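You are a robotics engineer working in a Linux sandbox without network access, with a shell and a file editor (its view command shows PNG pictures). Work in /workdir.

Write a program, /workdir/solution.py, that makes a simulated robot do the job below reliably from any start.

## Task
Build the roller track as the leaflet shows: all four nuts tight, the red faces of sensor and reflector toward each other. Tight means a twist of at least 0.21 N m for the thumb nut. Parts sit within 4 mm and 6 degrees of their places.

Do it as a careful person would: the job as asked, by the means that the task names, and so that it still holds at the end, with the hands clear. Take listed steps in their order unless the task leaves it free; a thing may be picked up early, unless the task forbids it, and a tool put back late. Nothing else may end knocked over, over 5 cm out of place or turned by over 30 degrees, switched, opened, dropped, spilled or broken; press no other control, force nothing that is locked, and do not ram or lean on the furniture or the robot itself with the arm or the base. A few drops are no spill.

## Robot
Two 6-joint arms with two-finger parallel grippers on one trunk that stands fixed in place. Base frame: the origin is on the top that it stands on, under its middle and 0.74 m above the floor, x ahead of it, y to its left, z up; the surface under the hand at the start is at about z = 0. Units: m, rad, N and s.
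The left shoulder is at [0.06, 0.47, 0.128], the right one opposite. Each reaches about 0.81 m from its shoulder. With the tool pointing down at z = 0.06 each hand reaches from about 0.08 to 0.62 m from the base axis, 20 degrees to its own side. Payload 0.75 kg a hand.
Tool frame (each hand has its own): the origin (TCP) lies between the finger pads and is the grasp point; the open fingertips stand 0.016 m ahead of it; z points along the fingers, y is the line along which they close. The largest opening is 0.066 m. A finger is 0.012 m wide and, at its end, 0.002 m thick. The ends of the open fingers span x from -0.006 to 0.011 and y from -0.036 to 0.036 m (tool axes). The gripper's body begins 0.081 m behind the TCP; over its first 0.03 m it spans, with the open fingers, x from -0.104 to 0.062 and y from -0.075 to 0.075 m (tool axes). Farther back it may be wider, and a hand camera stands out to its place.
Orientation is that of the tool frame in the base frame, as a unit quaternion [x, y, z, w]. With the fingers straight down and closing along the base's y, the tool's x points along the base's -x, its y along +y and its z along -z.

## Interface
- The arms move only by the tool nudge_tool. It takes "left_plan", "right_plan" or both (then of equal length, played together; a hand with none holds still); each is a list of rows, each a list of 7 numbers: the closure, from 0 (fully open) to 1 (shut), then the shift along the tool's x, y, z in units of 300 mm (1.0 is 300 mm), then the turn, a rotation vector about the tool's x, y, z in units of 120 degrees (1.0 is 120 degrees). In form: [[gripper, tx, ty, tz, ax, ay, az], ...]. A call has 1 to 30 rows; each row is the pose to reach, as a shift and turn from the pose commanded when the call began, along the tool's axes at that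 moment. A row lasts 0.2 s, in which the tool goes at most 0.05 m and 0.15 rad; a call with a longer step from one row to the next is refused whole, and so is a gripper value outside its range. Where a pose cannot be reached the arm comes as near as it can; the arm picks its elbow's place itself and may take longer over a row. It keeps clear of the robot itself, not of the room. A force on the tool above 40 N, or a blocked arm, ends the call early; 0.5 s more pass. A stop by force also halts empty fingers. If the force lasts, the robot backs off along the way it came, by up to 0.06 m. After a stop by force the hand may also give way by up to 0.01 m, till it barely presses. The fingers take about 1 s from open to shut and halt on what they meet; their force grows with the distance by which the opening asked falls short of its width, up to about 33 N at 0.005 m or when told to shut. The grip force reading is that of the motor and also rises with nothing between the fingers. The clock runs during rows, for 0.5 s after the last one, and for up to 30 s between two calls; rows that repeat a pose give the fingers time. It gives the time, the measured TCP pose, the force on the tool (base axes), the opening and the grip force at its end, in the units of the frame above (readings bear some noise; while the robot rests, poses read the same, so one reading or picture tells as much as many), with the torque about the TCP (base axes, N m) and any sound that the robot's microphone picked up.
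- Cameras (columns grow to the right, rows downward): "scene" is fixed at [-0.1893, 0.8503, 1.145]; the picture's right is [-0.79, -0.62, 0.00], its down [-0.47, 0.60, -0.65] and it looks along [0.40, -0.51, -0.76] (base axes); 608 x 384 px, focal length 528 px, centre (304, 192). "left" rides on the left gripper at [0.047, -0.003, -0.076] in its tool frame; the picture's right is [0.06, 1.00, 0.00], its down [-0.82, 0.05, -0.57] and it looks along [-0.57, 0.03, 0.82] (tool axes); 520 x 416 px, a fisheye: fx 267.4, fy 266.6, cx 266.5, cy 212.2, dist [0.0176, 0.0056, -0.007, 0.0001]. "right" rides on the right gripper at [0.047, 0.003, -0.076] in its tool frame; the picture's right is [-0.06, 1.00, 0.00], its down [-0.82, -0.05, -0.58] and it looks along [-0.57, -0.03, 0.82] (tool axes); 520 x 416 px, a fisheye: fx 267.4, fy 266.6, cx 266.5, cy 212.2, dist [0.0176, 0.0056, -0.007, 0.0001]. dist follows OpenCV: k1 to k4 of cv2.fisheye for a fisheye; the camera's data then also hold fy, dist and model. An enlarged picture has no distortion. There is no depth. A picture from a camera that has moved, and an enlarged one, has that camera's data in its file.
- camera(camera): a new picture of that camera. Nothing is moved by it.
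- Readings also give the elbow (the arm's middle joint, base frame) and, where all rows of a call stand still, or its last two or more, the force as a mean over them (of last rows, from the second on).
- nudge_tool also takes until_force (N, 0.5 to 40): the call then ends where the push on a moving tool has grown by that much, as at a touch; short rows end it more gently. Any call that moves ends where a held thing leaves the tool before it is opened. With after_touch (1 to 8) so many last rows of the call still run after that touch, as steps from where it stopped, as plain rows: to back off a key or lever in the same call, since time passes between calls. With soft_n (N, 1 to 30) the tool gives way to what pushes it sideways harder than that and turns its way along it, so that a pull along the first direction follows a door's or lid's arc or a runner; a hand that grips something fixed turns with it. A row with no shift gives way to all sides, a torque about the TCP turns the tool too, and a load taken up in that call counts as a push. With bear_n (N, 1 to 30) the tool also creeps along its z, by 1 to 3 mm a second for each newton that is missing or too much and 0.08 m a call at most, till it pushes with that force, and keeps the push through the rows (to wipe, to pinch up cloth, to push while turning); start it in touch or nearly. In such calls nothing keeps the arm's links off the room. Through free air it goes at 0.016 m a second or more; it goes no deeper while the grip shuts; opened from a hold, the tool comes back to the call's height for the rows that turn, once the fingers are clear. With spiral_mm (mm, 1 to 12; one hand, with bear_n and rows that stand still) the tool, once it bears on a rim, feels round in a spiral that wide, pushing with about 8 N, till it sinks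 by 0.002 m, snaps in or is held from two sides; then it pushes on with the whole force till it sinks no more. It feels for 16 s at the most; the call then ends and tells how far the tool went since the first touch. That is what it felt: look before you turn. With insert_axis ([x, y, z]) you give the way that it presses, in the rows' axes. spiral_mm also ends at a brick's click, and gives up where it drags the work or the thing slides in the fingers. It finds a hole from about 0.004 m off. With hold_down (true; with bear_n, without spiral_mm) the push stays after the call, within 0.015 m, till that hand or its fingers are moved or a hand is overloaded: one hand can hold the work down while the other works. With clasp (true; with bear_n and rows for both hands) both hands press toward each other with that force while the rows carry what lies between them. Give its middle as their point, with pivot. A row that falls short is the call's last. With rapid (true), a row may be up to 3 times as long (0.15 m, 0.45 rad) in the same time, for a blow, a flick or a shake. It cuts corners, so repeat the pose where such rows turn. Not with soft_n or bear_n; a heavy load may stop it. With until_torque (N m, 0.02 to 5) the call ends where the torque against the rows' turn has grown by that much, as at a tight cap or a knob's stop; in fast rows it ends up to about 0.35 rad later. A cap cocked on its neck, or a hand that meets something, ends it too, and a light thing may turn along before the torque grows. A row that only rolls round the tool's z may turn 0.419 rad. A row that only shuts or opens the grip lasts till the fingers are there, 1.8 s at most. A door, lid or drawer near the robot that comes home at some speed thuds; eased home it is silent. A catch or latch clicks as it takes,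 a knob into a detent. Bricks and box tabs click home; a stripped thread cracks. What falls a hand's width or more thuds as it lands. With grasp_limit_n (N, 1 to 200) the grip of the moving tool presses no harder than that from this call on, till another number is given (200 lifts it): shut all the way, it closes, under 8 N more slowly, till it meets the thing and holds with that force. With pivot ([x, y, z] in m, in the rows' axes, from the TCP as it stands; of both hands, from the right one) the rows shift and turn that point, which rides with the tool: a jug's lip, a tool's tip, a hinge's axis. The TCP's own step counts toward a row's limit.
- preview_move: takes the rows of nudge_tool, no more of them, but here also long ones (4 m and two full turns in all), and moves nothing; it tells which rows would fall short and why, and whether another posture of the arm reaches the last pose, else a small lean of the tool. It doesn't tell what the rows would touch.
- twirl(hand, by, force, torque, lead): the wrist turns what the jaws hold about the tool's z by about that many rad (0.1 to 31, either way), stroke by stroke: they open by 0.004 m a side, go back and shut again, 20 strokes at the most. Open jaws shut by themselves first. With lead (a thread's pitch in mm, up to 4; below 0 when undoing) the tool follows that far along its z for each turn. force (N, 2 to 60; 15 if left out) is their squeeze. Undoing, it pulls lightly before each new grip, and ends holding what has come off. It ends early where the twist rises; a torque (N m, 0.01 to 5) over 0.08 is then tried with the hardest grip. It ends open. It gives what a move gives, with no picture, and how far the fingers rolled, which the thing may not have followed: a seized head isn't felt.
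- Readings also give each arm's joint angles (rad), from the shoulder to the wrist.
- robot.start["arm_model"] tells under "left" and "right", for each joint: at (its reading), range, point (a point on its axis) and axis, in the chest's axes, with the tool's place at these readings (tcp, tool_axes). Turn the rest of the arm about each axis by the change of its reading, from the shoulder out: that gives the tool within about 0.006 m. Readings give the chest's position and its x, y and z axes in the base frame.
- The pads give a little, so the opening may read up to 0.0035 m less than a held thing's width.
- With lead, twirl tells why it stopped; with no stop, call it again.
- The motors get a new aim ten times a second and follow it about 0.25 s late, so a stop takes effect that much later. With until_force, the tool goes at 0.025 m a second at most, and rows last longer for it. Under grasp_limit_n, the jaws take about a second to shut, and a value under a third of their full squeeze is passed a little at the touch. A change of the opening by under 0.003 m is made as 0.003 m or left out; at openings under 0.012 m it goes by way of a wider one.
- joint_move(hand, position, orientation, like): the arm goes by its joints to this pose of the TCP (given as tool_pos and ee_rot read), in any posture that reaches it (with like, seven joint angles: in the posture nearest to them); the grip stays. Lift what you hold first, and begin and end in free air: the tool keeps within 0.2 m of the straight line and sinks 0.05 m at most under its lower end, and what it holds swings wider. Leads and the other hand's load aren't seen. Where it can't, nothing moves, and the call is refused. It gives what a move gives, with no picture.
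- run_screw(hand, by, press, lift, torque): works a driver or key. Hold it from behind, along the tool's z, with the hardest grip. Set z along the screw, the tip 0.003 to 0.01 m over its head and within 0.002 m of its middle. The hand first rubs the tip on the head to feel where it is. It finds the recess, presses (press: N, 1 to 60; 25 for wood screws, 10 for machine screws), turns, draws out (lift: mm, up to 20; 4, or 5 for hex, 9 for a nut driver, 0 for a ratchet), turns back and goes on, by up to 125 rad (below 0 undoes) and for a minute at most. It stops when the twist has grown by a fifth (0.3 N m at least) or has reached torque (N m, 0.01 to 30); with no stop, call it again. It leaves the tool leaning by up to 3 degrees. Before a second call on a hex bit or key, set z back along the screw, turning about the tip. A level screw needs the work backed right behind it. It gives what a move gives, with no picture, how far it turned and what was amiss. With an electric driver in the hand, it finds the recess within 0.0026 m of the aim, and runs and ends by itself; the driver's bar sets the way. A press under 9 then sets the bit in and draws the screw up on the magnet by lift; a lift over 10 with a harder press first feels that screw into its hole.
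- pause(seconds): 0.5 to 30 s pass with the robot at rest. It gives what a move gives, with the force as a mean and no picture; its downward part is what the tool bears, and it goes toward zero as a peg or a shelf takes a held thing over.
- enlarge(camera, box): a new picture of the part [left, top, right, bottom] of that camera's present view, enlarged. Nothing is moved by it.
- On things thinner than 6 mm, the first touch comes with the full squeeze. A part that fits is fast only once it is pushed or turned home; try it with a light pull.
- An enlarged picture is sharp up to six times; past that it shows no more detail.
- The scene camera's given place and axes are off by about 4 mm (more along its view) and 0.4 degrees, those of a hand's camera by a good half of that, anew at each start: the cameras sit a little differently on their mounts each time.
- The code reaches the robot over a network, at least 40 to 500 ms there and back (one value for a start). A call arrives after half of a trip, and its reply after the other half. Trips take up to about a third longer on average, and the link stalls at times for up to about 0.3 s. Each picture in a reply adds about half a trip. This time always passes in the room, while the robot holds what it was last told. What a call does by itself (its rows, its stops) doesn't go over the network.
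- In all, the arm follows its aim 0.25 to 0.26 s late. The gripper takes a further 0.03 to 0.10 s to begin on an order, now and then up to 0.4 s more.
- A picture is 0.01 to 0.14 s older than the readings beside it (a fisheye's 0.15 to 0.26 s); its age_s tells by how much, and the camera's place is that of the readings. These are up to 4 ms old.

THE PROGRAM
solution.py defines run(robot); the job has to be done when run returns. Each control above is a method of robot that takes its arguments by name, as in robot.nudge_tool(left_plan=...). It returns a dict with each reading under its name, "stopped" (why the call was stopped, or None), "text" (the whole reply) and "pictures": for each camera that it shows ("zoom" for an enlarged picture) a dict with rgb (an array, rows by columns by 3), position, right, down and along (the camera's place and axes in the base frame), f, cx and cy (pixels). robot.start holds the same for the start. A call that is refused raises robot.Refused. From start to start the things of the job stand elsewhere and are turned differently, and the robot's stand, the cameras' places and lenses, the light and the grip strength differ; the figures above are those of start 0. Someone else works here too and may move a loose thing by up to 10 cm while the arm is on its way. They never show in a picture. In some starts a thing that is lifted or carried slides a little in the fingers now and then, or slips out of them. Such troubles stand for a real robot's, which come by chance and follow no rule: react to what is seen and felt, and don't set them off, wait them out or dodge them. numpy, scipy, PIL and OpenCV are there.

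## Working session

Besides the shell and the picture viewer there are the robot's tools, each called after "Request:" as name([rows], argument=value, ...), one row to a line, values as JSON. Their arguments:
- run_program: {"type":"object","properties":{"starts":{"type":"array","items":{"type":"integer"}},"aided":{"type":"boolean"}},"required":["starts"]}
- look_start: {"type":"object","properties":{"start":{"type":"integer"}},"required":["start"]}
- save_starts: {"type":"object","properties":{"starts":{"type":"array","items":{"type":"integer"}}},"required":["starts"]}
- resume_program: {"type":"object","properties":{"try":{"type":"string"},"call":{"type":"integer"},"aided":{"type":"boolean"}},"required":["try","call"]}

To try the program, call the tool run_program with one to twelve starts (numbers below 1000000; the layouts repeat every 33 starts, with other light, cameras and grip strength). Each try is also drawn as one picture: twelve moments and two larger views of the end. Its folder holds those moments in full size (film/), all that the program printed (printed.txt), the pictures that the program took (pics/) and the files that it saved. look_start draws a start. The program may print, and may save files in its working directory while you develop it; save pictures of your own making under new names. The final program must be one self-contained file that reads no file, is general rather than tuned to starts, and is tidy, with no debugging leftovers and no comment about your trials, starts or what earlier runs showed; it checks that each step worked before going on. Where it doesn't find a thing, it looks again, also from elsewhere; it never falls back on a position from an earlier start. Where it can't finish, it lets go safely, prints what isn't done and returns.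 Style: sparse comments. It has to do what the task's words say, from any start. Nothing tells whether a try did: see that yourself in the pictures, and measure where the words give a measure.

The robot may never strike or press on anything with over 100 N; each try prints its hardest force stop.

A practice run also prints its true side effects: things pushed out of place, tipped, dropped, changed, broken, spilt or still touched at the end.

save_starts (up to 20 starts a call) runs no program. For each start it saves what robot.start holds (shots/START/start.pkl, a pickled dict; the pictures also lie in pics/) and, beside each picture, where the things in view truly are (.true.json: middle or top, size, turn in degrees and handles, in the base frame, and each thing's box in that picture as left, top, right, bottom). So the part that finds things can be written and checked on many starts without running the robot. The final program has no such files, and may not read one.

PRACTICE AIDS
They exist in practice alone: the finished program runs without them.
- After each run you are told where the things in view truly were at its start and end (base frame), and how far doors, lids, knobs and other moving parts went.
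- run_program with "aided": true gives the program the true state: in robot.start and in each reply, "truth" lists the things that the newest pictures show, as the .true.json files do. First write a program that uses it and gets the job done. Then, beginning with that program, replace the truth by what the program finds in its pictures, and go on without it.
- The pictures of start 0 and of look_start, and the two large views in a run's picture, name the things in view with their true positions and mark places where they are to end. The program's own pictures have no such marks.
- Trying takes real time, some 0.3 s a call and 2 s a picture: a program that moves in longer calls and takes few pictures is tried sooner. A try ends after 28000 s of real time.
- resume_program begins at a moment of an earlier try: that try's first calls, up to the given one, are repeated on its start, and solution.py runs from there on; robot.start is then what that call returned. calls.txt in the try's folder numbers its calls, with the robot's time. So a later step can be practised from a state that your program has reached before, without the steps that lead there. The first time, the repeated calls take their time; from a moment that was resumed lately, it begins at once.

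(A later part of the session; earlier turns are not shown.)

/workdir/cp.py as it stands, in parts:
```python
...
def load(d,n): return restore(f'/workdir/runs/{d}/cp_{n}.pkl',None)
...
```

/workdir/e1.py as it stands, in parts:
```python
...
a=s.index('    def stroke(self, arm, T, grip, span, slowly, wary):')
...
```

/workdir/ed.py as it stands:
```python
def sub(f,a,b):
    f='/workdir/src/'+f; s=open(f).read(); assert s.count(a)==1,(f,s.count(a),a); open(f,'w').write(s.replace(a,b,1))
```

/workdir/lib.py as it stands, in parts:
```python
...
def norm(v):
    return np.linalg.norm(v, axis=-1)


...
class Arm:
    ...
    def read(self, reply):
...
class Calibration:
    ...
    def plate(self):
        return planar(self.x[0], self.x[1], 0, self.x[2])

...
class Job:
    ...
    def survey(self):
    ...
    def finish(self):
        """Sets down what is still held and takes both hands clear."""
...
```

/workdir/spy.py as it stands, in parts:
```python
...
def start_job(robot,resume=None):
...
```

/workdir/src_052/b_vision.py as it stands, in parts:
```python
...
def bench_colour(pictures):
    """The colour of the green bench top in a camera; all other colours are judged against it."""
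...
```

View /workdir/v/a.png

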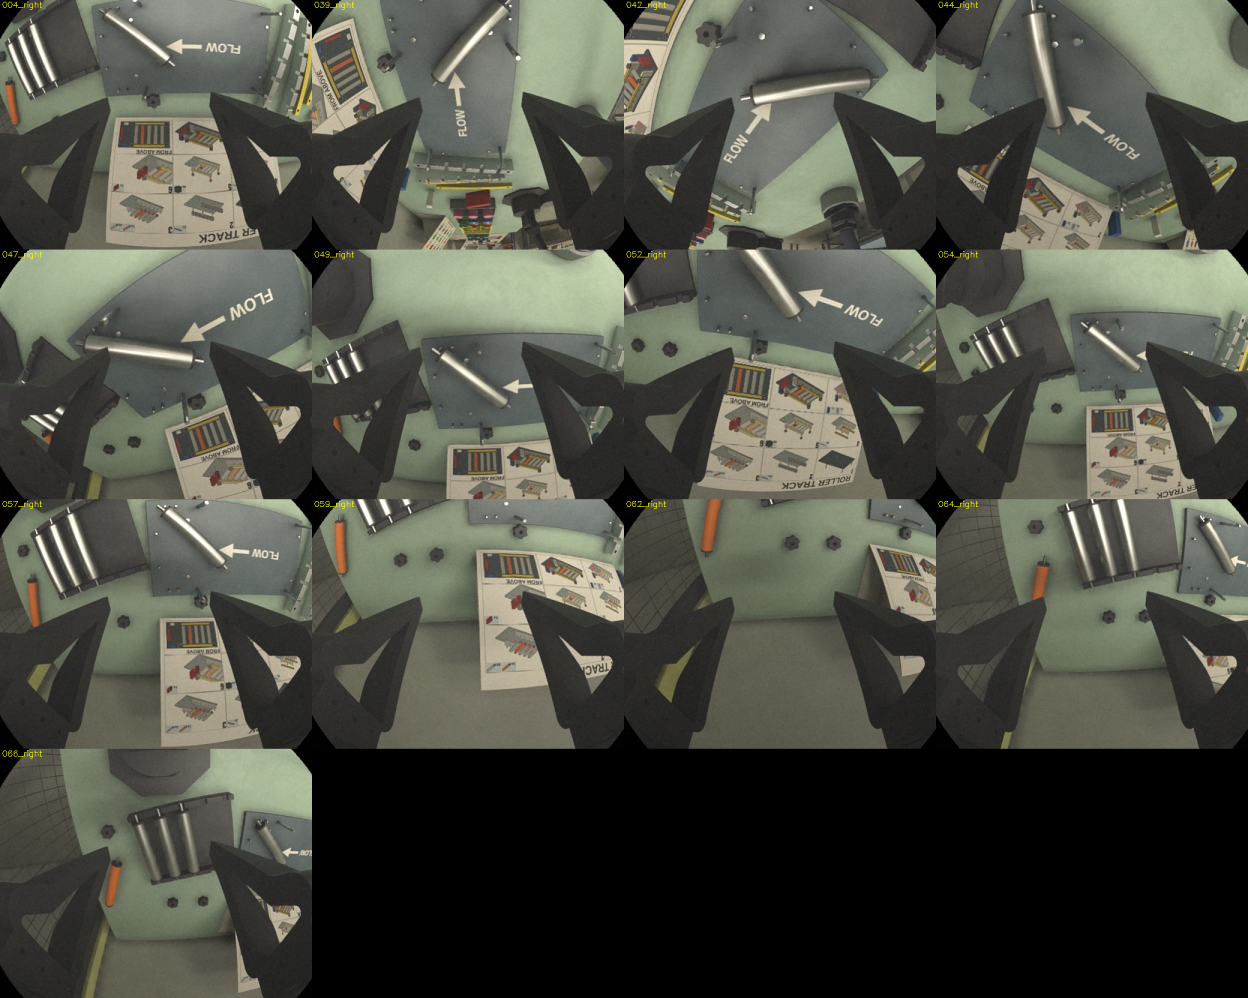

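```bash
cd /workdir && cat src/e_find.py | sed -n 1,250p
```

```text
# ------------------------------------------------------------ finding parts

# The patches by which a part is spotted from above: colour class, level, half length and half width.
LOOKS = {"strip": [("yellow", 0.016, 0.14, 0.009)], "rail": [("white", 0.04, 0.14, 0.009)],
         "brake roller": [("orange", 0.02, 0.073, 0.014)], "end stop": [("red", 0.062, 0.05, 0.01)],
         "sensor": [("blue", 0.075, 0.017, 0.011)], "reflector": [("white", 0.075, 0.017, 0.011), ("grey", 0.035, 0.017, 0.011)],
         "nut": [("black", 0.014, 0.013, 0.013)],
         "roller": [("steel", 0.037, 0.073, 0.007), ("steel", 0.027, 0.073, 0.007), ("grey", 0.02, 0.075, 0.012)]}
COUNTS = {"strip": 2, "rail": 2, "brake roller": 1, "end stop": 1, "sensor": 1, "reflector": 1, "nut": 4, "roller": 4}
RAISED = 0.025  # a part whose underside is higher than this lies on the track
CERTAIN, SURE, LIKELY, DOUBTFUL = 0.65, 0.55, 0.45, 0.25


def looks(kind, lie):
    if not lie:
        return LOOKS[kind]
    x, y, z = Part(kind, np.eye(4), lie).high
    return [(paint, z, x, y) for paint in {"rail": ("white", "grey"), "reflector": ("white", "grey", "red")}.get(kind, LOOKS[kind][0][:1])]


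def patch(length, width, gap=0.003, rim=0.006):
    a, b = length + gap, width + gap
    return [(-length, length, -0.8 * width, 0.8 * width, 1.0), (-length, length, b, b + rim, -0.3), (-length, length, -b - rim, -b, -0.3),
            (a, a + rim, -width, width, -0.25), (-a - rim, -a, -width, width, -0.25)]


def best_views(views, part, count):
    """The views that show a part best: near, whole and from above."""
    points = apply(part.T, part.points)

    def merit(view):
        ray = view.T[:3, 3] - part.middle
        return view.sees(view.project(points)).mean() ** 2 * ramp(ray[2] / norm(ray), 0.2, 0.8) / (norm(ray) + 0.1)
    merits = [merit(view) for view in views]
    return [views[i] for i in np.argsort(merits)[::-1][:count] if merits[i] > 0.25 * max(merits) > 0]


def showing(view, T, points, boxes):
    """How well the points would show in a view like this one if it were taken with the tool at T, from 0 to 1."""
    eye = apply(T @ inv(view.tool), view.T[:3, 3])
    ray = eye - points
    seen = view.sees(view.project(apply(view.tool @ inv(T), points))) & ~hidden(eye, points, boxes)
    return seen * ramp(ray[:, 2] / norm(ray), 0.4, 0.85) * ramp(norm(ray), 0.55, 0.18)


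def resting(part, distance, angle, height=0.0005):
    """The covariance of a part that lies on something, its place known to about distance and angle."""
    if part.T[2, 3] > RAISED and not part.fitted:
        return spread(distance, distance, 0.004, 1e-4 if part.round else 0.1, max(0.03, 0.002 / part.high[0]), angle)
    if part.round:
        return spread(distance, distance, 0.0015, 1e-4, 0.02, angle)
    propped = 0.002 + 0.2 * norm(part.T[2, :2]) * (part.lie > 0)
    return spread(distance, distance, 0.0015 if part.size[0] > 0.2 or propped > 0.01 else height, propped, propped, angle)


def moved_along(part, fit, view, boxes):
    """Whether a long part shows clearly better somewhere else along its own length than where the fit has it."""
    if part.size[0] < 0.09 or part.evidence(fit) > 0.9:
        return False
    prior = resting(part, 0.003, 0.02) + wobble(view, fit.T)
    others = (Fit([view], part.edges, fit.T @ shift(s * d), prior, (6, 2.5), boxes) for d in np.arange(0.01, 0.106, 0.005) for s in (1, -1))
    return any(other.merit > fit.merit + 3 and part.evidence(other) > max(part.evidence(fit) + 0.1, 0.55) for other in others)


def propped_up(part, fit, views, boxes):
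    """The fit of a long part, or a clearly better one in which it rests on something."""
    prior = spread(0.004, 0.002, 0.004, 1e-4 if part.round else 0.02, 0.04, 0.03)
    lifts = [shift(z=h / 2) @ rot_y(s * h / (0.85 * part.size[0])) for h in (0.012, 0.024) for s in (1, -1)] + [shift(z=0.007)]
    best = max((Fit(views, part.edges, fit.T @ lift, prior, (7, 4, 2.5), boxes) for lift in lifts), key=part.evidence)
    return best if part.evidence(best) > part.evidence(fit) + 0.15 else fit


def face(part, views, boxes, enough=0.15):
    """Turns a part's frame so that its red face, or the top of a toppled part, looks along +y. False if the views don't tell."""
    sign = slots_shown if part.kind == "rail" else seam_shown if part.lie else red_shown
    evidence = sum(s * sign(part, T, view, boxes) for view in views for s, T in ((1, part.T), (-1, part.T @ rot_z(PI))))
    note("face", part.kind, part.lie, round(evidence, 2))
    if evidence < 0:
        part.T = part.T @ rot_z(PI)
    return abs(evidence) > enough


def red_shown(part, T, view, boxes):
    """How strongly a view speaks for the pose T by the red face."""
    uv = view.project(apply(T, lattice((-0.01, 0.011, 0.02), (0.01, 0.011, 0.068), (0.007, 1, 0.0065))))
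    ray = view.T[:3, 3] - part.middle
    weight = ramp(unit(ray) @ T[:3, 1], 0.15, 0.5) * view.sees(uv).mean() ** 2 * ramp(norm(ray), 0.7, 0.3)
    return weight * (ramp(colour("red", view.colours(uv)).mean(), 0.0, 0.12) - 0.25)


def seam_shown(part, T, view, boxes):
    """How strongly a view speaks for the pose T of a toppled box by the dark seam above its foot."""
    x, y, z = part.high
    points = apply(T, [(a, 0.018 - y + b, z) for a in np.linspace(-0.7 * x, 0.7 * x, 18) for b in np.linspace(-0.006, 0.006, 31)])
    uv, ray = view.project(points), view.T[:3, 3] - part.middle
    if not view.sees(uv).all() or hidden(view.T[:3, 3], points, boxes).any():
        return 0.0
    light = tones(view.colours(uv))[2].reshape(3, 6, 31).mean(1)
    dip = np.median((np.minimum(light[:, :-10], light[:, 10:]) - light[:, 5:-5]).max(1))
    return ramp(unit(ray) @ T[:3, 2], 0.4, 0.7) * ramp(norm(ray), 0.45, 0.3) * ramp(dip, 0.008, 0.05)


def slots_shown(part, T, view, boxes):
    """How strongly a view speaks for the pose T of a toppled rail."""
    return Fit([view], part.edges, T, resting(part, 0.001, 0.01) + wobble(view, T), (4, 2.5), boxes).merit / 30


def distinct(found, others, belief):
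    """Those of the parts found that are believed in and overlap no better one, best first."""
    chosen = []
    for part in sorted(found, key=lambda p: -p.belief):
        if part.belief > belief and not any(part.overlaps(other) for other in chosen + others):
            chosen.append(part)
    return chosen


# ----------------------------------------------------------------- the cell

LEAFLET_WIDTH, LEAFLET_DEPTH, LEAFLET_LEAN = 0.42, 0.2, np.radians(20)
CRADLE, NOTCH = np.array([0.115, 0.095]), 0.0205


def distances(points, boxes):
    """The signed distance of each point from each box (pose, low corner, high corner)."""
    T, low, high = (np.array([box[i] for box in boxes]) for i in range(3))
    local = (points[None] - T[:, None, :3, 3]) @ T[:, :3, :3]
    d = np.maximum(low[:, None] - local, local - high[:, None])
    return norm(np.maximum(d, 0)) + np.minimum(d.max(-1), 0)


def post(T, x, y, radius, top):
    return T @ shift(x, y), np.array([-radius, -radius, 0]), np.array([radius, radius, top])


class Cell:
    """What stands on and around the bench."""

    def __init__(self, plate):
        self.plate = plate
        self.grid = Grid((0.0, plate[1, 3] - 0.8), (0.85, plate[1, 3] + 0.8), 0.003)
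        self.floor = np.zeros(self.grid.xy.shape[:2], np.float32)
        self.parts = []
        self.leaflet = self.cradle = None
        self.room = np.ones(self.floor.shape, np.float32)
        self.side, self.wall = plate[1, 3] - 0.62, plate[0, 3] + 0.35

    def find_furniture(self, views):
        grid, (x, y) = self.grid, self.grid.xy.transpose(2, 0, 1)
        self.floor = ramp(grid.share(views, 0.0, "bench")[0], 0.08, 0.35).astype(np.float32)
        flat = np.maximum(self.floor, self.footprint(self.furniture(), 0.004))
        half = LEAFLET_WIDTH / 2
        foot = [(0.003, 0.03, -half, half, -1.0), (0.03, 0.1, -half, half, -0.5), (-0.015, -0.003, -half, half, 0.6),
                (0.0, 0.06, half + 0.003, half + 0.03, 0.2), (0.0, 0.06, -half - 0.03, -half - 0.003, 0.2)]
        yaws = np.radians(np.arange(-12, 12.1, 1.5))
        behind = (np.abs(x - self.plate[0, 3] - 0.2) < 0.1) & (np.abs(y - self.plate[1, 3]) < 0.35)
        for _, *place in grid.peaks([grid.match(flat, foot, a) * behind for a in yaws], yaws, 1, 0.4, (1, 1)):
            self.leaflet = planar(place[0], place[1], 0, place[2])
        a, b = CRADLE
        frame = [(-a, a, -b, b, -1.0), (-a, a, b, b + 0.015, 0.3), (-a, a, -b - 0.015, -b, 0.3),
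                 (a, a + 0.015, -b, b, 0.2), (-a - 0.015, -a, -b, b, 0.2)]
        black = grid.share(views, 0.006, "black")[0]
        yaws = -PI / 2 + np.radians(np.arange(-24, 24.1, 2))
        scores = [grid.match(self.floor, frame, t) * ramp(grid.match(black, frame[:1], t), -0.05, -0.25) for t in yaws]
        for _, *place in grid.peaks(scores, yaws, 1, 0.5, (1, 1)):
            self.cradle = planar(place[0], place[1], 0, place[2])
        self.side = y[0][(self.floor > 0.6).sum(0) > 25].min()
        self.wall = x[:, 0][(self.floor > 0.6).sum(1) > 25].max()

    def footprint(self, boxes, margin):
        """The cells within margin of the boxes, seen from above."""
        mask = np.zeros(self.floor.shape, np.uint8)
        for T, low, high in boxes:
            corners = apply(T, list(itertools.product(*zip(low - margin, high + margin))))
            cv2.fillConvexPoly(mask, cv2.convexHull(self.grid.index(corners)[:, ::-1].copy()), 1)
        return mask > 0

    def leaflet_boxes(self):
        if self.leaflet is None:
            return []
        half = LEAFLET_WIDTH / 2 + 0.005
        return [(self.leaflet @ rot_y(LEAFLET_LEAN), np.array([-0.003, -half, 0]), np.array([LEAFLET_DEPTH, half, 0.3])),
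                (self.leaflet, np.array([-0.003, -half, 0]), np.array([LEAFLET_DEPTH, half, 0.004]))]

    def cradle_boxes(self, rib=0.027):
        if self.cradle is None:
            return []
        a, b = CRADLE
        ribs = [(self.cradle @ shift(y=s * (b - 0.006)), np.array([-a, -0.006, 0]), np.array([a, 0.006, rib])) for s in (1, -1)]
        return [(self.cradle, np.array([-a, -b, 0]), np.array([a, b, 0.006]))] + ribs

    def furniture(self):
        return [(self.plate, PLATE_LOW, PLATE_HIGH)] + self.leaflet_boxes() + self.cradle_boxes()

    def find_clutter(self):
        """Large things that are no part of the job, such as bins, and all that lies off the bench."""
        known = self.footprint(self.furniture() + [box for part in self.parts for box in part.boxes()], 0.014)
        self.floor = np.maximum(self.floor, known & ~self.footprint(self.leaflet_boxes(), 0.014))
        unknown = cv2.morphologyEx(np.uint8((self.floor < 0.5) & ~known), cv2.MORPH_CLOSE, np.ones((4, 4), np.uint8))
        clutter = cv2.morphologyEx(unknown, cv2.MORPH_OPEN, np.ones((21, 21), np.uint8))
        outside, inside = (cv2.distanceTransform(mask, cv2.DIST_L2, 5) for mask in (1 - clutter, clutter))
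        self.room = (outside - inside) * self.grid.cell

    def lay(self, part, T):
        """The pose in which a part comes to lie if it is let go at T. It may be propped on something."""
        raised, T = T[2, 3] > RAISED, planar(T[0, 3], T[1, 3], 0, yaw_of(T))
        axis = np.eye(3)[part.size[:2].argmax()]
        s = np.linspace(-1, 1, 33) * (part.high @ axis - 0.001)
        supports = [(self.plate, PLATE_LOW, PLATE_HIGH)] + self.cradle_boxes(NOTCH) + (self.track() if raised or part.round else [])
        if part.lie:
            supports += [box for box in self.boxes(part) if box[2][2] < 0.03 and box[0][2, 3] < 0.004]
        aside = np.cross(axis, UP)
        inside = np.any([distances(apply(T, np.outer(s, axis) + k * part.high * aside + 0.005 * UP), supports) < 0
                         for k in ((-0.7, 0, 0.7) if part.lie else (0,))], axis=0)
        ground = (inside * np.array([[high[2]] for _, _, high in supports])).max(0)
        if not (part.round or part.lie or raised):
            return T @ shift(z=ground[16])
        radius = ROLLER_RADIUS * part.round
        slopes = np.linspace(-0.45, 0.45, 181)
        heights = (ground + np.where(np.abs(s) < ROLLER_BODY, radius, radius / 4) - np.outer(slopes, s)).max(1)
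        best = np.argmin(heights + 1e-4 * np.abs(slopes))
        return T @ exp6(np.r_[0, 0, heights[best], aside * np.arctan(slopes[best])]) @ shift(z=-radius)

    def boxes(self, without=None):
        return [box for part in self.parts if part is not without for box in part.boxes()]

    def track(self):
        """The fitted parts, as boxes that reach down to the bench."""
        boxes = [box for part in self.parts if part.fitted for box in part.boxes()]
        return [(shift(z=-T[2, 3]) @ T, low * [1, 1, 0], high + T[2, 3] * UP) for T, low, high in boxes]

    def detect(self, kind, lie, views, raised, suspect):
        """Candidates on the bench or on the track, or just round a suspect: patches of the right colour, fitted with the part's edges."""
        found, count = [], self.missing(kind)
        if raised:
            mask = self.footprint(self.track(), 0.04) & ~self.footprint(self.boxes() if "roller" in kind else [], 0.0)
        else:
            mask = self.open_ground()
        if suspect:
            mask = mask * self.footprint(suspect.boxes(), 0.025)
        ground = raised * (AXLE - ROLLER_RADIUS if "roller" in kind else AXLE + ROLLER_RADIUS)
        for paint, level, length, width in looks(kind, lie):
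            if len(distinct(found, self.parts, SURE)) >= count:
                break
            yaws = [0.0] if kind == "nut" else np.arange(0, PI, min(0.2, 0.007 / max(length, width)))
            share = self.grid.share(views, ground + level, paint)[0] ** (1 if kind in ("rail", "roller") else 2)
            scores = [self.grid.match(share, patch(length, width), yaw) * mask for yaw in yaws]
            for score, x, y, yaw in self.grid.peaks(scores, yaws, count + 7, 0.15, (1.2 * length, max(0.018, width))):
                part = Part(kind, planar(x, y, ground, yaw), lie)
                sure = distinct(found, self.parts, SURE)
                starts = [part.T] + [part.T @ rot_z(PI)] * (lie > 0)
```

```bash
cd /workdir && sed -n 1,135p src/b_vision.py; sed -n 250,300p src/e_find.py; cat > t206.py <<'E'
exec(open('cp.py').read())
from PIL import Image
P='runs/052_start115/pics/'
L=lambda f:np.array(Image.open(P+f).convert('RGB'))
print(bench_colour([L('000_right.png'),L('004_right.png')]), bench_colour([L('000_left.png'),L('002_left.png')]))
print(bench_colour([L(os.path.basename(f)) for f in sorted(glob.glob(P+'*right.png'))]))
print(L('049_right.png')[40:60,250:300].mean((0,1)),L('059_right.png')[130:150,150:250].mean((0,1)))
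E
python t206.py
```

```text
# ------------------------------------------------------------------ vision

def ramp(v, low, high):
    return np.clip((v - low) / (high - low), 0, 1)


def bench_colour(pictures):
    """The colour of the green bench top in a camera; all other colours are judged against it."""
    c = np.concatenate([cv2.blur(p[:200, 60:-60].astype(np.float32), (5, 5))[::3, ::3].reshape(-1, 3) for p in pictures]) + 2
    red, blue = np.log(c[:, 0] / c[:, 1]), np.log(c[:, 2] / c[:, 1])
    green = -(red + blue) / 2
    plain = (np.abs(red - blue) < 0.35) & (green < 0.42) & (c[:, 1] > 0.55 * np.percentile(c[:, 1], 85))
    pick = plain & (np.abs(green - np.percentile(green[plain], 75)) < 0.03)
    return np.median(c[pick], axis=0)


def tones(c):
    """Redness, blueness and lightness of colours that are given relative to the bench top."""
    c = np.log(c + 0.04)
    return c[..., 0] - c[..., 1], c[..., 2] - c[..., 1], c.mean(-1)


COLOURS = {
    "bench": lambda r, b, light: ramp(np.hypot(r, b), 0.075, 0.035) * ramp(light, -1.2, -0.8),
    "greenish": lambda r, b, light: ramp(np.hypot(r, b), 0.17, 0.07) * ramp(light, -1.0, -0.6),
    "plate": lambda r, b, light: ramp(np.hypot(r - 0.02, b - 0.135), 0.075, 0.04),
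    "grey": lambda r, b, light: ramp(np.hypot(r - 0.105, b - 0.09), 0.09, 0.05),
    "white": lambda r, b, light: COLOURS["grey"](r, b, light) * ramp(light, -0.3, 0.0),
    "steel": lambda r, b, light: COLOURS["grey"](r, b, light) * ramp(light, -0.55, 0.1),
    "black": lambda r, b, light: COLOURS["grey"](r, b, light) * ramp(light, -0.15, -0.35),
    "yellow": lambda r, b, light: ramp(b, -0.2, -0.35) * ramp(r, 0.34, 0.27),
    "orange": lambda r, b, light: ramp(r, 0.3, 0.42) * ramp(b, -0.06, -0.16),
    "red": lambda r, b, light: ramp(r, 0.3, 0.45) * ramp(b, -0.16, -0.06),
    "warm": lambda r, b, light: ramp(r, 0.15, 0.4),
    "blue": lambda r, b, light: ramp(b - r, 0.22, 0.38),
    "any": lambda r, b, light: np.ones_like(r)}


def colour(kind, c):
    """How well colours relative to the bench top fit a class, from 0 to 1."""
    return COLOURS[kind](*tones(c))


class View:
    """A picture of a hand camera. Its pose follows the arm's calibration."""

    def __init__(self, arm, picture):
        self.arm, self.q, self.opening = arm, arm.q, arm.opening
        self.rgb = picture["rgb"]
        self.image = cv2.GaussianBlur(self.rgb.astype(np.float32), (0, 0), 0.7)
        self.focal = np.array([picture["f"], picture.get("fy", picture["f"])])
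        self.centre = np.array([picture["cx"], picture["cy"]]) - 0.5
        self.dist = picture.get("dist")
        axes = Rotation.from_matrix(np.array([picture[k] for k in ("right", "down", "along")]).T).as_matrix()
        self.on_tool = inv(forward(arm.side, arm.q)) @ pose(picture["position"], axes)
        self.update()

    def placed(self, offsets, mount):
        return forward(self.arm.side, self.q + offsets) @ self.on_tool @ exp6(mount)

    def update(self):
        self.tool = forward(self.arm.side, self.q + self.arm.offsets)
        self.T = self.placed(self.arm.offsets, self.arm.mount)
        self.free = np.zeros(self.rgb.shape[:2], np.uint8)
        cv2.circle(self.free, tuple(int(c) for c in self.centre), int(self.focal[0]), 255, -1)
        for finger in fingers(self.opening):
            self.cover(apply(self.tool, finger))

    def project(self, P):
        Q = (P - self.T[:3, 3]) @ self.T[:3, :3]
        r = np.hypot(Q[..., 0], Q[..., 1]) + 1e-9
        t = np.minimum(np.arctan2(r, Q[..., 2]), 1.5)
        k, t2 = self.dist, t * t
        scale = t * (1 + t2 * (k[0] + t2 * (k[1] + t2 * (k[2] + t2 * k[3])))) / r
        return Q[..., :2] * scale[..., None] * self.focal + self.centre

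    def cover(self, outline, margin=3):
        """Marks a closed outline in space as hiding what lies behind it."""
        dense = np.concatenate([np.linspace(a, b, 8) for a, b in zip(outline, np.roll(outline, -1, 0))])
        pixels = [np.round(self.project(dense)).astype(np.int32)]
        cv2.fillPoly(self.free, pixels, 0)
        cv2.polylines(self.free, pixels, True, 0, 2 * margin)

    def lookup(self, image, uv):
        flat = uv.reshape(-1, 2).astype(np.float32)
        count = len(flat)
        grid = np.pad(flat, ((0, -count % 256 or 256 * (count == 0)), (0, 0))).reshape(-1, 256, 2)
        values = cv2.remap(image, grid, None, cv2.INTER_LINEAR)
        return values.reshape(-1, *image.shape[2:])[:count].reshape(*uv.shape[:-1], *image.shape[2:])

    def colours(self, uv):
        """Colours relative to the bench top. What is overexposed counts as white, whatever the camera's colour cast."""
        raw = self.lookup(self.image, uv)
        c, clipped = raw / self.arm.bench, ramp(raw.min(-1, keepdims=True), 235, 252)
        return c + clipped * (c.max(-1, keepdims=True) * np.float32([1, 0.9, 0.985]) - c)

    def sees(self, uv):
        return self.lookup(self.free, uv) > 250


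def fingers(opening):
    """Outlines of the fingers in the tool frame, as the hand's camera sees them."""
    shape = np.array([[-0.001, 0, 0.016], [0.009, 0, 0.016], [0.009, 0.002, 0.016], [0.017, 0.022, -0.028], [0.027, 0.026, -0.04],
                      [0.027, 0.03, -0.06], [0.03, 0.06, -0.075], [-0.02, 0.03, -0.08], [-0.028, 0.007, -0.06], [-0.029, 0.0055, -0.043]])
    return [(shape + [0, opening / 2, 0]) * [1, s, 1] for s in (1, -1)]


class Edges:
    """Points on the edges of a thing, with their directions and the colours to be seen inside and outside."""

    def __init__(self):
        self.parts = []

    def add(self, points, along, outward, inside, outside="any"):
        points = np.atleast_2d(points)
        self.parts.append((points, np.broadcast_to(along, points.shape), np.broadcast_to(outward, points.shape), inside, outside))

    def line(self, a, b, outward, inside, outside="any", step=0.004):
        a, b = np.asarray(a, float), np.asarray(b, float)
        n = max(1, int(norm(b - a) / step))
        self.add(a + (b - a) * ((np.arange(n) + 0.5) / n)[:, None], unit(b - a), outward, inside, outside)

    def polygon(self, corners, z, inside, outside="any", step=0.004):
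        corners = np.c_[corners, np.full(len(corners), z)]
        for a, b in zip(corners, np.roll(corners, -1, 0)):
            self.line(a, b, np.cross(unit(b - a), UP), inside, outside, step)

    def box(self, eye, low, high, inside, outside="any", step=0.004, rounding=0.0003):
        """The silhouette of a box with rounded edges as seen from eye."""
        ends = np.array([np.add(low, rounding), np.subtract(high, rounding)])
        for j, k in ((1, 2), (2, 0), (0, 1)):
            for m, n in itertools.product((0, 1), repeat=2):
                if ((eye[j] - ends[m, j]) * (2 * m - 1) > 0) != ((eye[k] - ends[n, k]) * (2 * n - 1) > 0):
                    line = ends.copy()
                    line[:, j], line[:, k] = ends[m, j], ends[n, k]
                starts = [part.T] + [part.T @ rot_z(PI)] * (lie > 0)
                if part.round:
                    starts += [part.T @ shift(d) for d in (-0.014, -0.007, 0.007, 0.014)]
                elif kind == "rail":
                    starts += [T @ shift(d) for T in starts for d in (-0.048, -0.032, -0.016, 0.016, 0.032, 0.048)]
                elif length < 0.02:
                    starts += [part.T @ rot_z(a) for a in (-0.35, 0.35)]
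                laid = [self.lay(part, T) for T in starts]
                part.T = laid[0]
                starts = laid + starts * int(raised or lie > 0 and part.T[2, 3] > 0)
                near = best_views(views, part, 4)
                if near and len(sure) < count and not any(part.overlaps(other) for other in sure):
                    prior = resting(part, 0.004, min(0.2, 0.004 / max(length, width)))
                    fit = max((Fit(near, part.edges, T, prior, (7, 4, 2.5), self.boxes()) for T in starts), key=part.evidence)
                    if suspect and part.size[0] > 0.15 and part.evidence(fit) < CERTAIN:
                        fit = propped_up(part, fit, near, self.boxes())
                    part.T, part.belief = fit.T, score ** 0.3 * (part.evidence(fit) * fit.seen / (fit.seen + 3)) ** 0.7
                    part.belief *= 0.92 if lie and kind == "strip" else 1
                    found.append(part)
        return found

    def open_ground(self):
        """Where a loose part may lie, from 0 to 1."""
        taken = self.footprint(self.boxes(), 0.003)
        flat = np.maximum(self.floor, self.footprint(self.furniture(), 0.0) | taken)
        within = np.minimum(*[norm(self.grid.xy - shoulder(side)[:2]) for side in (1, -1)]) < 0.8
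        return (within & ~(taken | self.footprint(self.leaflet_boxes(), 0.0))) * ramp(cv2.blur(flat, (33, 33)), 0.1, 0.55)

    def missing(self, kind):
        return COUNTS[kind] - sum(part.kind == kind for part in self.parts)

    def before(self, seat, seats):
        """The cell as it will be when the seat's turn has come."""
        cell = copy.copy(self)
        cell.parts = self.parts + [Part(other.kind, self.plate @ other.T) for other in seats[:seats.index(seat)] if not other.part]
        return cell


def in_fingers(part, held, view, last):
    """Fits a part that the tool took at the pose held. Gives the fit and whether the part has slid since."""
    tips = held @ shift(*TIP)
    A = np.zeros((6, 6))
    A[:3, :3] = A[3:, 3:] = tips[:3, :3]
    A[:3, 3:] = np.cross(np.eye(3), tips[:3, 3]) @ tips[:3, :3]
    A[3] *= not part.round
    guess = view.tool @ inv(held)
    firm, loose = (A @ spread(*s) @ A.T + spread(*[1e-5] * 6)
                   for s in ((0.0009, 0.0006, 0.0009, 0.012, 0.03, 0.012), (0.01, 0.0007, 0.015, 0.02, 0.2, 0.06)))
    rng = np.random.default_rng(0)

    def search(covariance, best, count, reaches):
[92.24 97.4  90.04] [110.32 121.12 104.92]
[136.08 147.04 122.16]
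[179.2   194.184 160.904] [126.501 137.597 113.319]
```

Request:
run_program(starts=[115])

```text
start 115: the program ran to its end; ended at 2679 s after 795 calls; force stops 2, the hardest at 44 N; side effects: none; picture: runs/053_start115/film.png
truly, at the start (base frame, m): slotted rail middle [0.307, 0.13, 0.02], turned -10.0 degrees; guide strip middle [0.322, 0.247, 0.008], turned 5.0 degrees; slotted rail middle [0.33, 0.197, 0.02], turned 0.0 degrees; guide strip middle [0.286, 0.303, 0.008], turned -3.0 degrees; plain roller middle [0.279, -0.461, 0.024], turned -78.0 degrees; plain roller middle [0.289, -0.508, 0.024], turned -78.0 degrees; plain roller middle [0.274, -0.186, 0.026], turned -43.0 degrees; brake roller middle [0.389, -0.621, 0.014], turned 68.0 degrees; plain roller middle [0.269, -0.414, 0.024], turned -78.0 degrees; light sensor middle [0.517, 0.193, 0.038], turned -180.0 degrees; reflector middle [0.462, 0.353, 0.038], turned -104.0 degrees; end stop middle [0.275, 0.373, 0.031], turned -69.0 degrees; thumb nut middle [0.423, -0.165, 0.009], turned -173.0 degrees; thumb nut middle [0.47, -0.359, 0.009], turned -175.0 degrees; thumb nut middle [0.469, -0.453, 0.009], turned -72.0 degrees; thumb nut middle [0.234, -0.599, 0.009], turned -103.0 degrees
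truly, at the end (base frame, m): slotted rail middle [0.212, -0.052, 0.032], turned 90.0 degrees; guide strip middle [0.322, 0.247, 0.008], turned 5.0 degrees; slotted rail middle [0.388, -0.052, 0.032], turned 90.0 degrees; guide strip middle [0.286, 0.303, 0.008], turned -3.0 degrees; plain roller middle [0.279, -0.461, 0.024], turned -78.0 degrees; plain roller middle [0.289, -0.508, 0.024], turned -78.0 degrees; plain roller middle [0.274, -0.186, 0.026], turned -43.0 degrees; brake roller middle [0.389, -0.621, 0.014], turned 68.0 degrees; plain roller middle [0.269, -0.414, 0.024], turned -78.0 degrees; light sensor middle [0.517, 0.193, 0.038], turned -180.0 degrees; reflector middle [0.462, 0.353, 0.038], turned -104.0 degrees; end stop middle [0.275, 0.373, 0.031], turned -69.0 degrees; thumb nut middle [0.423, -0.165, 0.009], turned -173.0 degrees; thumb nut middle [0.47, -0.359, 0.009], turned -175.0 degrees; thumb nut middle [0.469, -0.453, 0.009], turned -72.0 degrees; thumb nut middle [0.234, -0.599, 0.009], turned -103.0 degrees
EXC Lost('the nut is not where it should be')
['roller 1', 'roller 2', 'roller 3', 'roller 4', 'roller 5', 'far strip', 'near strip', 'nut 1', 'nut 2', 'nut 3', 'nut 4', 'end stop', 'sensor', 'reflector'] 8
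calls 795 pics 323 t 2679.1 real 2398 cpu 809
```

```bash
cd /workdir; sed -n 1,30p runs/053_start115/log.txt | cut -c1-150; cat > t207.py <<'E'
import glob,os,pickle,cv2,numpy as np,re
D={}
for d in sorted(glob.glob('runs/0[2-5]*_start*'),reverse=True):
    s=int(d.split('start')[1])
    if s in D or not os.path.exists(d+'/pics/002_left.png') or not os.path.exists(d+'/pics/004_right.png'): continue
    r={}
    for h in('left','right'):
        fs=sorted(glob.glob(f'{d}/pics/*_{h}.png'),key=lambda f:int(os.path.basename(f).split('_')[0]))[:14]
        r[h]=[cv2.blur(cv2.imread(f)[:200,60:-60,::-1].astype(np.float32),(5,5))[::3,::3].reshape(-1,3).astype(np.float16) for f in fs]
    D[s]=r
pickle.dump(D,open('v/bench.pkl','wb')); print(len(D),sorted(D))
E
timeout 300 python t207.py
```

```text
55   candidates strip  0:0.96(0.319,0.245,0.009) 0:0.89(0.284,0.301,0.009)
55 found strip 0 [0.319 0.245 0.009] 0.96 [ 0. -0.]
55 found strip 0 [0.284 0.301 0.009] 0.89 [-0.  0.]
55   candidates rail  0:0.78(0.327,0.196,0.019) 0:0.78(0.305,0.129,0.019)
55 found rail 0 [0.327 0.196 0.019] 0.78 [-0.  0.]
55 found rail 0 [0.305 0.129 0.019] 0.78 [-0.  0.]
55   candidates brake roller  0:0.27(0.321,0.668,0.019) 0:0.25(0.305,0.658,0.020) 0:0.20(0.229,0.665,0.026) 0:0.17(0.214,0.661,0.034) 0:0.17(0.243,0.6
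55   candidates end stop  0:0.90(0.272,0.371,0.031)
55 found end stop 0 [0.272 0.371 0.031] 0.9 [ 0. -0.]
55   candidates sensor  0:0.42(0.316,0.554,0.043) 0:0.41(0.240,0.554,0.043) 0:0.36(0.219,0.555,0.058) 0:0.33(0.219,0.535,0.058) 0:0.28(0.282,0.554,0.0
55   candidates reflector  0:0.79(0.460,0.352,0.037)
55 face reflector 0 -0.44
55 found reflector 0 [0.46  0.352 0.037] 0.79 [-0.  0.]
55   candidates nut  0:0.41(0.353,0.581,0.015) 0:0.31(0.247,0.640,0.015) 0:0.30(0.060,0.376,0.009) 0:0.30(0.047,0.613,0.009) 0:0.29(0.316,0.640,0.015)
55   candidates roller  0:0.43(0.203,0.703,0.014) 0:0.37(0.205,0.680,0.026) 0:0.36(0.267,0.516,0.020) 0:0.34(0.360,0.636,0.027) 0:0.34(0.337,0.516,0.0
59   candidates roller  0:0.31(0.207,0.686,0.030) 0:0.22(0.235,0.591,0.030) 0:0.18(0.206,0.676,0.014) 0:0.18(0.191,0.614,0.029) 0:0.18(0.226,0.677,0.0
64   candidates sensor  0:0.40(0.307,0.541,0.044) 0:0.32(0.275,0.529,0.044) 0:0.31(0.280,0.550,0.044) 0:0.24(0.305,0.561,0.044) 0:0.21(0.302,0.521,0.0
68   candidates sensor  0:0.49(0.216,0.546,0.058) 0:0.42(0.246,0.533,0.043) 0:0.36(0.247,0.554,0.043) 0:0.34(0.216,0.526,0.058) 0:0.21(0.215,0.569,0.0
68 face sensor 0 -0.04
68 found sensor 0 [0.216 0.546 0.058] 0.49 [-0. -0.]
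72   candidates nut  0:0.25(0.382,0.561,0.029) 0:0.23(0.326,0.557,0.015) 0:0.18(0.296,0.567,0.015)
76   candidates roller  0:0.29(0.259,0.445,0.028) 0:0.28(0.255,0.613,0.032) 0:0.25(0.267,0.510,0.022) 0:0.25(0.258,0.439,0.027) 0:0.25(0.267,0.510,0.0
80   candidates roller  0:0.33(0.330,0.653,0.020) 0:0.28(0.401,0.534,0.014) 0:0.25(0.397,0.514,0.031) 0:0.24(0.336,0.653,0.020) 0:0.20(0.336,0.663,0.0
84   candidates roller  0:0.28(0.397,0.669,0.014) 0:0.23(0.372,0.616,0.032) 0:0.18(0.362,0.636,0.030) 0:0.18(0.345,0.607,0.029) 0:0.16(0.356,0.672,0.0
88   candidates roller  0:0.17(0.549,0.739,0.014) 0:0.15(0.549,0.739,0.014) 0:0.14(0.549,0.735,0.014) 0:0.06(0.638,0.739,0.014) 0:0.05(0.690,0.706,0.0
92   candidates nut  0:0.21(0.215,0.626,0.030) 0:0.20(0.270,0.625,0.015) 0:0.18(0.232,0.618,0.015) 0:0.16(0.252,0.619,0.015) 0:0.14(0.289,0.622,0.015)
97   candidates nut  0:0.21(0.091,0.379,0.009) 0:0.14(0.069,0.377,0.009)
101   candidates nut 
106   candidates nut  0:0.28(0.339,0.618,0.015) 0:0.24(0.277,0.612,0.015) 0:0.15(0.359,0.618,0.015) 0:0.12(0.321,0.612,0.015) 0:0.11(0.294,0.680,0.009
123   candidates brake roller  0:0.14(0.291,0.648,0.024)
103 [0, 1, 2, 3, 4, 6, 8, 10, 11, 12, 13, 14, 15, 16, 17, 18, 19, 20, 21, 22, 23, 24, 25, 26, 27, 28, 29, 30, 31, 32, 33, 34, 35, 36, 37, 38, 39, 41, 43, 44, 45, 46, 47, 48, 50, 51, 52, 53, 55, 56, 57, 59, 60, 61, 62, 63, 64, 66, 67, 68, 69, 70, 72, 74, 76, 77, 78, 79, 80, 81, 82, 83, 84, 85, 86, 88, 89, 90, 91, 92, 93, 94, 95, 96, 97, 99, 100, 101, 102, 103, 104, 105, 107, 109, 110, 111, 112, 113, 114, 115, 116, 117, 118]
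```

```bash
cd /workdir && cat > t208.py <<'E'
import pickle,numpy as np
np.set_printoptions(suppress=True,linewidth=200,precision=3)
D=pickle.load(open('v/bench.pkl','rb'))
def prep(ps):
    c=np.concatenate(ps).astype(np.float32)+2
    red,blue=np.log(c[:,0]/c[:,1]),np.log(c[:,2]/c[:,1]); green=-(red+blue)/2
    plain=(np.abs(red-blue)<.35)&(green<.42)&(c[:,1]>.55*np.percentile(c[:,1],85))
    return c,green,plain
def old(ps):
    c,green,plain=prep(ps)
    pick=plain&(np.abs(green-np.percentile(green[plain],75))<.03)
    return np.median(c[pick],axis=0),pick.sum()/plain.sum()
def new(ps,p=95):
    c,green,plain=prep(ps)
    level=np.percentile(green[plain],p)
    for _ in range(4):
        pick=plain&(np.abs(green-level)<.03); level=np.median(green[pick])
    return np.median(c[pick],axis=0),pick.sum()/plain.sum()
ch=lambda c:np.log(c[[0,2]]/c[1])
rows=[]
for s,r in sorted(D.items()):
    for h,ps in r.items():
        ref=new(ps[2:],85)[0]; o,so=old(ps[:2]); n,sn=new(ps[:2])
        eo,en=np.linalg.norm(ch(o)-ch(ref)),np.linalg.norm(ch(n)-ch(ref))
        rows.append((eo,en,so,sn,np.log(o[1]/ref[1]),np.log(n[1]/ref[1])))
        if max(eo,en)>.018 or sn<.2 or abs(np.log(o[1]/n[1]))>.05: print(s,h,'old %.3f %.2f new %.3f %.2f'%(eo,so,en,sn),o,n,ref,ch(ref))
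R=np.array(rows); print(np.percentile(R,[0,5,50,95,100],axis=0))
E
timeout 300 python t208.py
```

```text
18 left old 0.022 0.43 new 0.023 0.42 [132.25  149.5   138.875] [132.5   149.625 139.125] [146.75  168.5   154.125] [-0.138 -0.089]
20 right old 0.021 0.20 new 0.001 0.26 [125.812 142.25  124.188] [132.75  151.75  130.375] [139.25  159.25  136.625] [-0.134 -0.153]
26 left old 0.019 0.46 new 0.018 0.46 [113.438 129.938 117.094] [113.5   130.125 117.188] [137.375 159.5   141.75 ] [-0.149 -0.118]
34 left old 0.018 0.46 new 0.017 0.46 [155.    165.375 144.5  ] [155.25  165.875 144.75 ] [158.75  171.875 148.5  ] [-0.079 -0.146]
59 right old 0.006 0.19 new 0.004 0.25 [ 95.25  103.812  87.25 ] [103.188 113.031  94.219] [115.812 126.75  106.062] [-0.09  -0.178]
60 right old 0.022 0.19 new 0.003 0.26 [118.5  137.5  126.75] [125.938 147.25  133.375] [138.    161.625 146.   ] [-0.158 -0.102]
92 right old 0.022 0.13 new 0.002 0.25 [103.25  116.375 106.   ] [118.625 134.75  119.938] [137.125 155.625 138.75 ] [-0.127 -0.115]
99 right old 0.019 0.34 new 0.008 0.33 [143.125 162.375 149.75 ] [147.25 167.5  152.75] [137.375 156.5   141.625] [-0.13 -0.1 ]
115 right old 0.112 0.17 new 0.004 0.23 [91.375 96.812 89.906] [125.219 135.438 112.188] [140.625 151.875 126.25 ] [-0.077 -0.185]
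[[ 0.     0.     0.134  0.231 -0.45  -0.241]
 [ 0.001  0.001  0.298  0.28  -0.165 -0.15 ]
 [ 0.005  0.005  0.466  0.466 -0.032 -0.032]
 [ 0.017  0.014  0.604  0.608  0.099  0.101]
 [ 0.112  0.023  0.739  0.744  0.188  0.187]]
```

```bash
cd /workdir && sed -i "s/ or not os.path.exists(d+'\/pics\/002_left.png') or not os.path.exists(d+'\/pics\/004_right.png')/ or len(glob.glob(d+'\/pics\/0[0-6]?_right.png'))<10 or not os.path.exists(d+'\/pics\/000_scene.png')/" t207.py && timeout 300 python t207.py | cut -c1-10; cat >> t208.py <<'E'
for p in (85,90,93,95,97,99):
    e=[(np.linalg.norm(ch(new(ps[:2],p)[0])-ch(new(ps[2:],85)[0])),s,h) for s,r in D.items() for h,ps in r.items()]
    print(p,[(round(float(a),3),s,h) for a,s,h in sorted(e)[-3:]])
E
timeout 300 python t208.py | tail -26 | cut -c1-150
python - <<'E'
from ed import sub
sub('b_vision.py','''    pick = plain & (np.abs(green - np.percentile(green[plain], 75)) < 0.03)
''','''    level = np.percentile(green[plain], 93)
    for _ in range(4):
        pick = plain & (np.abs(green - level) < 0.03)
        level = np.median(green[pick])
''')
E
cat > exp16.py <<'E'
def run(robot):
    job=start_job(robot,RESUME)
    job.find_plate_=job.find_plate
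    scan=Job.scan; n=[0]
    def limited(self,*a):
        n[0]+=1
        if n[0]>6: raise RuntimeError('too many scans')
        return scan(self,*a)
    Job.scan=limited
    job.survey()
    print('parts',len(job.cell.parts),'scans',n,'side',job.cell.side-job.cell.plate[1,3],[a.bench for a in job.arms],min(p.belief for p in job.cell.parts))
    finish()
E
MAIN=exp16.py ./mk.sh 1
```

```text
117 [0, 1,
18 left old 0.022 0.43 new 0.023 0.42 [132.25  149.5   138.875] [132.5   149.625 139.125] [146.75  168.5   154.125] [-0.138 -0.089]
20 right old 0.021 0.20 new 0.001 0.26 [125.812 142.25  124.188] [132.75  151.75  130.375] [139.25  159.25  136.625] [-0.134 -0.153]
26 left old 0.019 0.46 new 0.018 0.46 [113.438 129.938 117.094] [113.5   130.125 117.188] [137.375 159.5   141.75 ] [-0.149 -0.118]
34 left old 0.018 0.46 new 0.017 0.46 [155.    165.375 144.5  ] [155.25  165.875 144.75 ] [158.75  171.875 148.5  ] [-0.079 -0.146]
49 left old 0.019 0.44 new 0.018 0.43 [121.875 142.812 130.5  ] [122.188 143.25  130.75 ] [148.375 176.125 158.75 ] [-0.171 -0.104]
49 right old 0.014 0.18 new 0.001 0.25 [137.    155.625 147.5  ] [149.25  170.75  159.875] [165.5 189.5 177.5] [-0.135 -0.065]
59 right old 0.006 0.19 new 0.004 0.25 [ 95.25  103.812  87.25 ] [103.188 113.031  94.219] [115.812 126.75  106.062] [-0.09  -0.178]
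60 right old 0.022 0.19 new 0.003 0.26 [118.5  137.5  126.75] [125.938 147.25  133.375] [138.    161.625 146.   ] [-0.158 -0.102]
92 right old 0.022 0.13 new 0.002 0.25 [103.25  116.375 106.   ] [118.625 134.75  119.938] [137.125 155.625 138.75 ] [-0.127 -0.115]
99 right old 0.019 0.34 new 0.008 0.33 [143.125 162.375 149.75 ] [147.25 167.5  152.75] [137.375 156.5   141.625] [-0.13 -0.1 ]
115 right old 0.112 0.17 new 0.004 0.23 [91.375 96.812 89.906] [125.219 135.438 112.188] [140.625 151.875 126.25 ] [-0.077 -0.185]
[[ 0.     0.     0.134  0.231 -0.45  -0.241]
 [ 0.001  0.001  0.299  0.281 -0.166 -0.148]
 [ 0.005  0.005  0.475  0.474 -0.026 -0.025]
 [ 0.017  0.014  0.67   0.674  0.12   0.121]
 [ 0.112  0.023  0.772  0.774  0.188  0.187]]
85 [(0.018, 117, 'left'), (0.018, 26, 'left'), (0.023, 18, 'left')]
90 [(0.018, 117, 'left'), (0.018, 26, 'left'), (0.023, 18, 'left')]
93 [(0.018, 117, 'left'), (0.018, 26, 'left'), (0.023, 18, 'left')]
95 [(0.018, 117, 'left'), (0.018, 26, 'left'), (0.023, 18, 'left')]
97 [(0.023, 18, 'left'), (0.135, 75, 'left'), (0.158, 106, 'left')]
99 [(0.382, 9, 'left'), (0.391, 75, 'left'), (0.419, 42, 'left')]
```

Request:
run_program(starts=[115,92])

```text
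start 115: the program ran to its end; ended at 87 s after 55 calls; force stops 0; side effects: none; picture: runs/054_start115/film.png
truly, at the start (base frame, m): slotted rail middle [0.307, 0.13, 0.02], turned -10.0 degrees; guide strip middle [0.322, 0.247, 0.008], turned 5.0 degrees; slotted rail middle [0.33, 0.197, 0.02], turned 0.0 degrees; guide strip middle [0.286, 0.303, 0.008], turned -3.0 degrees; plain roller middle [0.279, -0.461, 0.024], turned -78.0 degrees; plain roller middle [0.289, -0.508, 0.024], turned -78.0 degrees; plain roller middle [0.274, -0.186, 0.026], turned -43.0 degrees; brake roller middle [0.389, -0.621, 0.014], turned 68.0 degrees; plain roller middle [0.269, -0.414, 0.024], turned -78.0 degrees; light sensor middle [0.517, 0.193, 0.038], turned -180.0 degrees; reflector middle [0.462, 0.353, 0.038], turned -104.0 degrees; end stop middle [0.275, 0.373, 0.031], turned -69.0 degrees; thumb nut middle [0.423, -0.165, 0.009], turned -173.0 degrees; thumb nut middle [0.47, -0.359, 0.009], turned -175.0 degrees; thumb nut middle [0.469, -0.453, 0.009], turned -72.0 degrees; thumb nut middle [0.234, -0.599, 0.009], turned -103.0 degrees
truly, at the end (base frame, m): slotted rail middle [0.307, 0.13, 0.02], turned -10.0 degrees; guide strip middle [0.322, 0.247, 0.008], turned 5.0 degrees; slotted rail middle [0.33, 0.197, 0.02], turned 0.0 degrees; guide strip middle [0.286, 0.303, 0.008], turned -3.0 degrees; plain roller middle [0.279, -0.461, 0.024], turned -78.0 degrees; plain roller middle [0.289, -0.508, 0.024], turned -78.0 degrees; plain roller middle [0.274, -0.186, 0.026], turned -43.0 degrees; brake roller middle [0.389, -0.621, 0.014], turned 68.0 degrees; plain roller middle [0.269, -0.414, 0.024], turned -78.0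 degrees; light sensor middle [0.517, 0.193, 0.038], turned -180.0 degrees; reflector middle [0.462, 0.353, 0.038], turned -104.0 degrees; end stop middle [0.275, 0.373, 0.031], turned -69.0 degrees; thumb nut middle [0.423, -0.165, 0.009], turned -173.0 degrees; thumb nut middle [0.47, -0.359, 0.009], turned -175.0 degrees; thumb nut middle [0.469, -0.453, 0.009], turned -72.0 degrees; thumb nut middle [0.234, -0.599, 0.009], turned -103.0 degrees
parts 16 scans [0] side -0.6379999999999999 [array([110.28, 121.16, 104.88], dtype=float32), array([125.32, 135.6 , 112.4 ], dtype=float32)] 0.6910091544806579
calls 55 pics 26 t 86.6 real 90 cpu 22

start 92: the program ran to its end; ended at 84 s after 55 calls; force stops 0; side effects: none; picture: runs/054_start92/film.png
truly, at the start (base frame, m): slotted rail middle [0.301, 0.172, 0.02], turned -5.0 degrees; guide strip middle [0.33, 0.299, 0.008], turned 0.0 degrees; slotted rail middle [0.295, 0.254, 0.02], turned 3.0 degrees; guide strip middle [0.32, 0.339, 0.008], turned 2.0 degrees; plain roller middle [0.264, -0.412, 0.024], turned -84.0 degrees; plain roller middle [0.213, -0.57, 0.014], turned -89.0 degrees; plain roller middle [0.158, -0.241, 0.015], turned -90.0 degrees; brake roller middle [0.502, -0.52, 0.014], turned -109.0 degrees; plain roller middle [0.292, -0.065, 0.026], turned -159.0 degrees; light sensor middle [0.496, 0.499, 0.038], turned -145.0 degrees; reflector middle [0.574, 0.268, 0.038], turned 114.0 degrees; end stop middle [0.337, 0.413, 0.031], turned -87.0 degrees; thumb nut middle [0.424, -0.108, 0.009], turned -92.0 degrees; thumb nut middle [0.424, -0.194, 0.009], turned -103.0 degrees; thumb nut middle [0.552, -0.355, 0.009], turned -108.0 degrees; thumb nut middle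 [0.438, -0.301, 0.009], turned 90.0 degrees
truly, at the end (base frame, m): slotted rail middle [0.301, 0.172, 0.02], turned -5.0 degrees; guide strip middle [0.33, 0.299, 0.008], turned 0.0 degrees; slotted rail middle [0.295, 0.254, 0.02], turned 3.0 degrees; guide strip middle [0.32, 0.339, 0.008], turned 2.0 degrees; plain roller middle [0.264, -0.412, 0.024], turned -84.0 degrees; plain roller middle [0.213, -0.57, 0.014], turned -89.0 degrees; plain roller middle [0.158, -0.241, 0.015], turned -90.0 degrees; brake roller middle [0.502, -0.52, 0.014], turned -109.0 degrees; plain roller middle [0.292, -0.065, 0.026], turned -159.0 degrees; light sensor middle [0.496, 0.499, 0.038], turned -145.0 degrees; reflector middle [0.574, 0.268, 0.038], turned 114.0 degrees; end stop middle [0.337, 0.413, 0.031], turned -87.0 degrees; thumb nut middle [0.424, -0.108, 0.009], turned -92.0 degrees; thumb nut middle [0.424, -0.194, 0.009], turned -103.0 degrees; thumb nut middle [0.552, -0.355, 0.009], turned -108.0 degrees; thumb nut middle [0.438, -0.301, 0.009], turned 90.0 degrees
parts 16 scans [0] side -0.6409999999999999 [array([112.6 , 123.96, 107.6 ], dtype=float32), array([118.68, 134.84, 119.88], dtype=float32)] 0.6115252978198726
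calls 55 pics 26 t 83.8 real 93 cpu 25
```

```bash
cd /workdir && python - <<'E'
from ed import sub
sub('b_vision.py','np.percentile(green[plain], 93)','np.percentile(green[plain], 90)')
E
rm -rf src_055; cp -r src src_055; python final.py solution.py; cp solution.py sol_055.py; python -c "import solution; print(solution.run)"; diff sol_052.py solution.py
```

```text
unused in red_shown {'boxes'}
unused in enter {'drifts'}
attributes never read set()
2338 lines; {120: 94, 130: 34, 140: 0, 150: 0, 160: 0}
<function run at 0x7fb948c040e0>
317c317,320
<     pick = plain & (np.abs(green - np.percentile(green[plain], 75)) < 0.03)
---
>     level = np.percentile(green[plain], 90)
>     for _ in range(4):
>         pick = plain & (np.abs(green - level) < 0.03)
>         level = np.median(green[pick])
```

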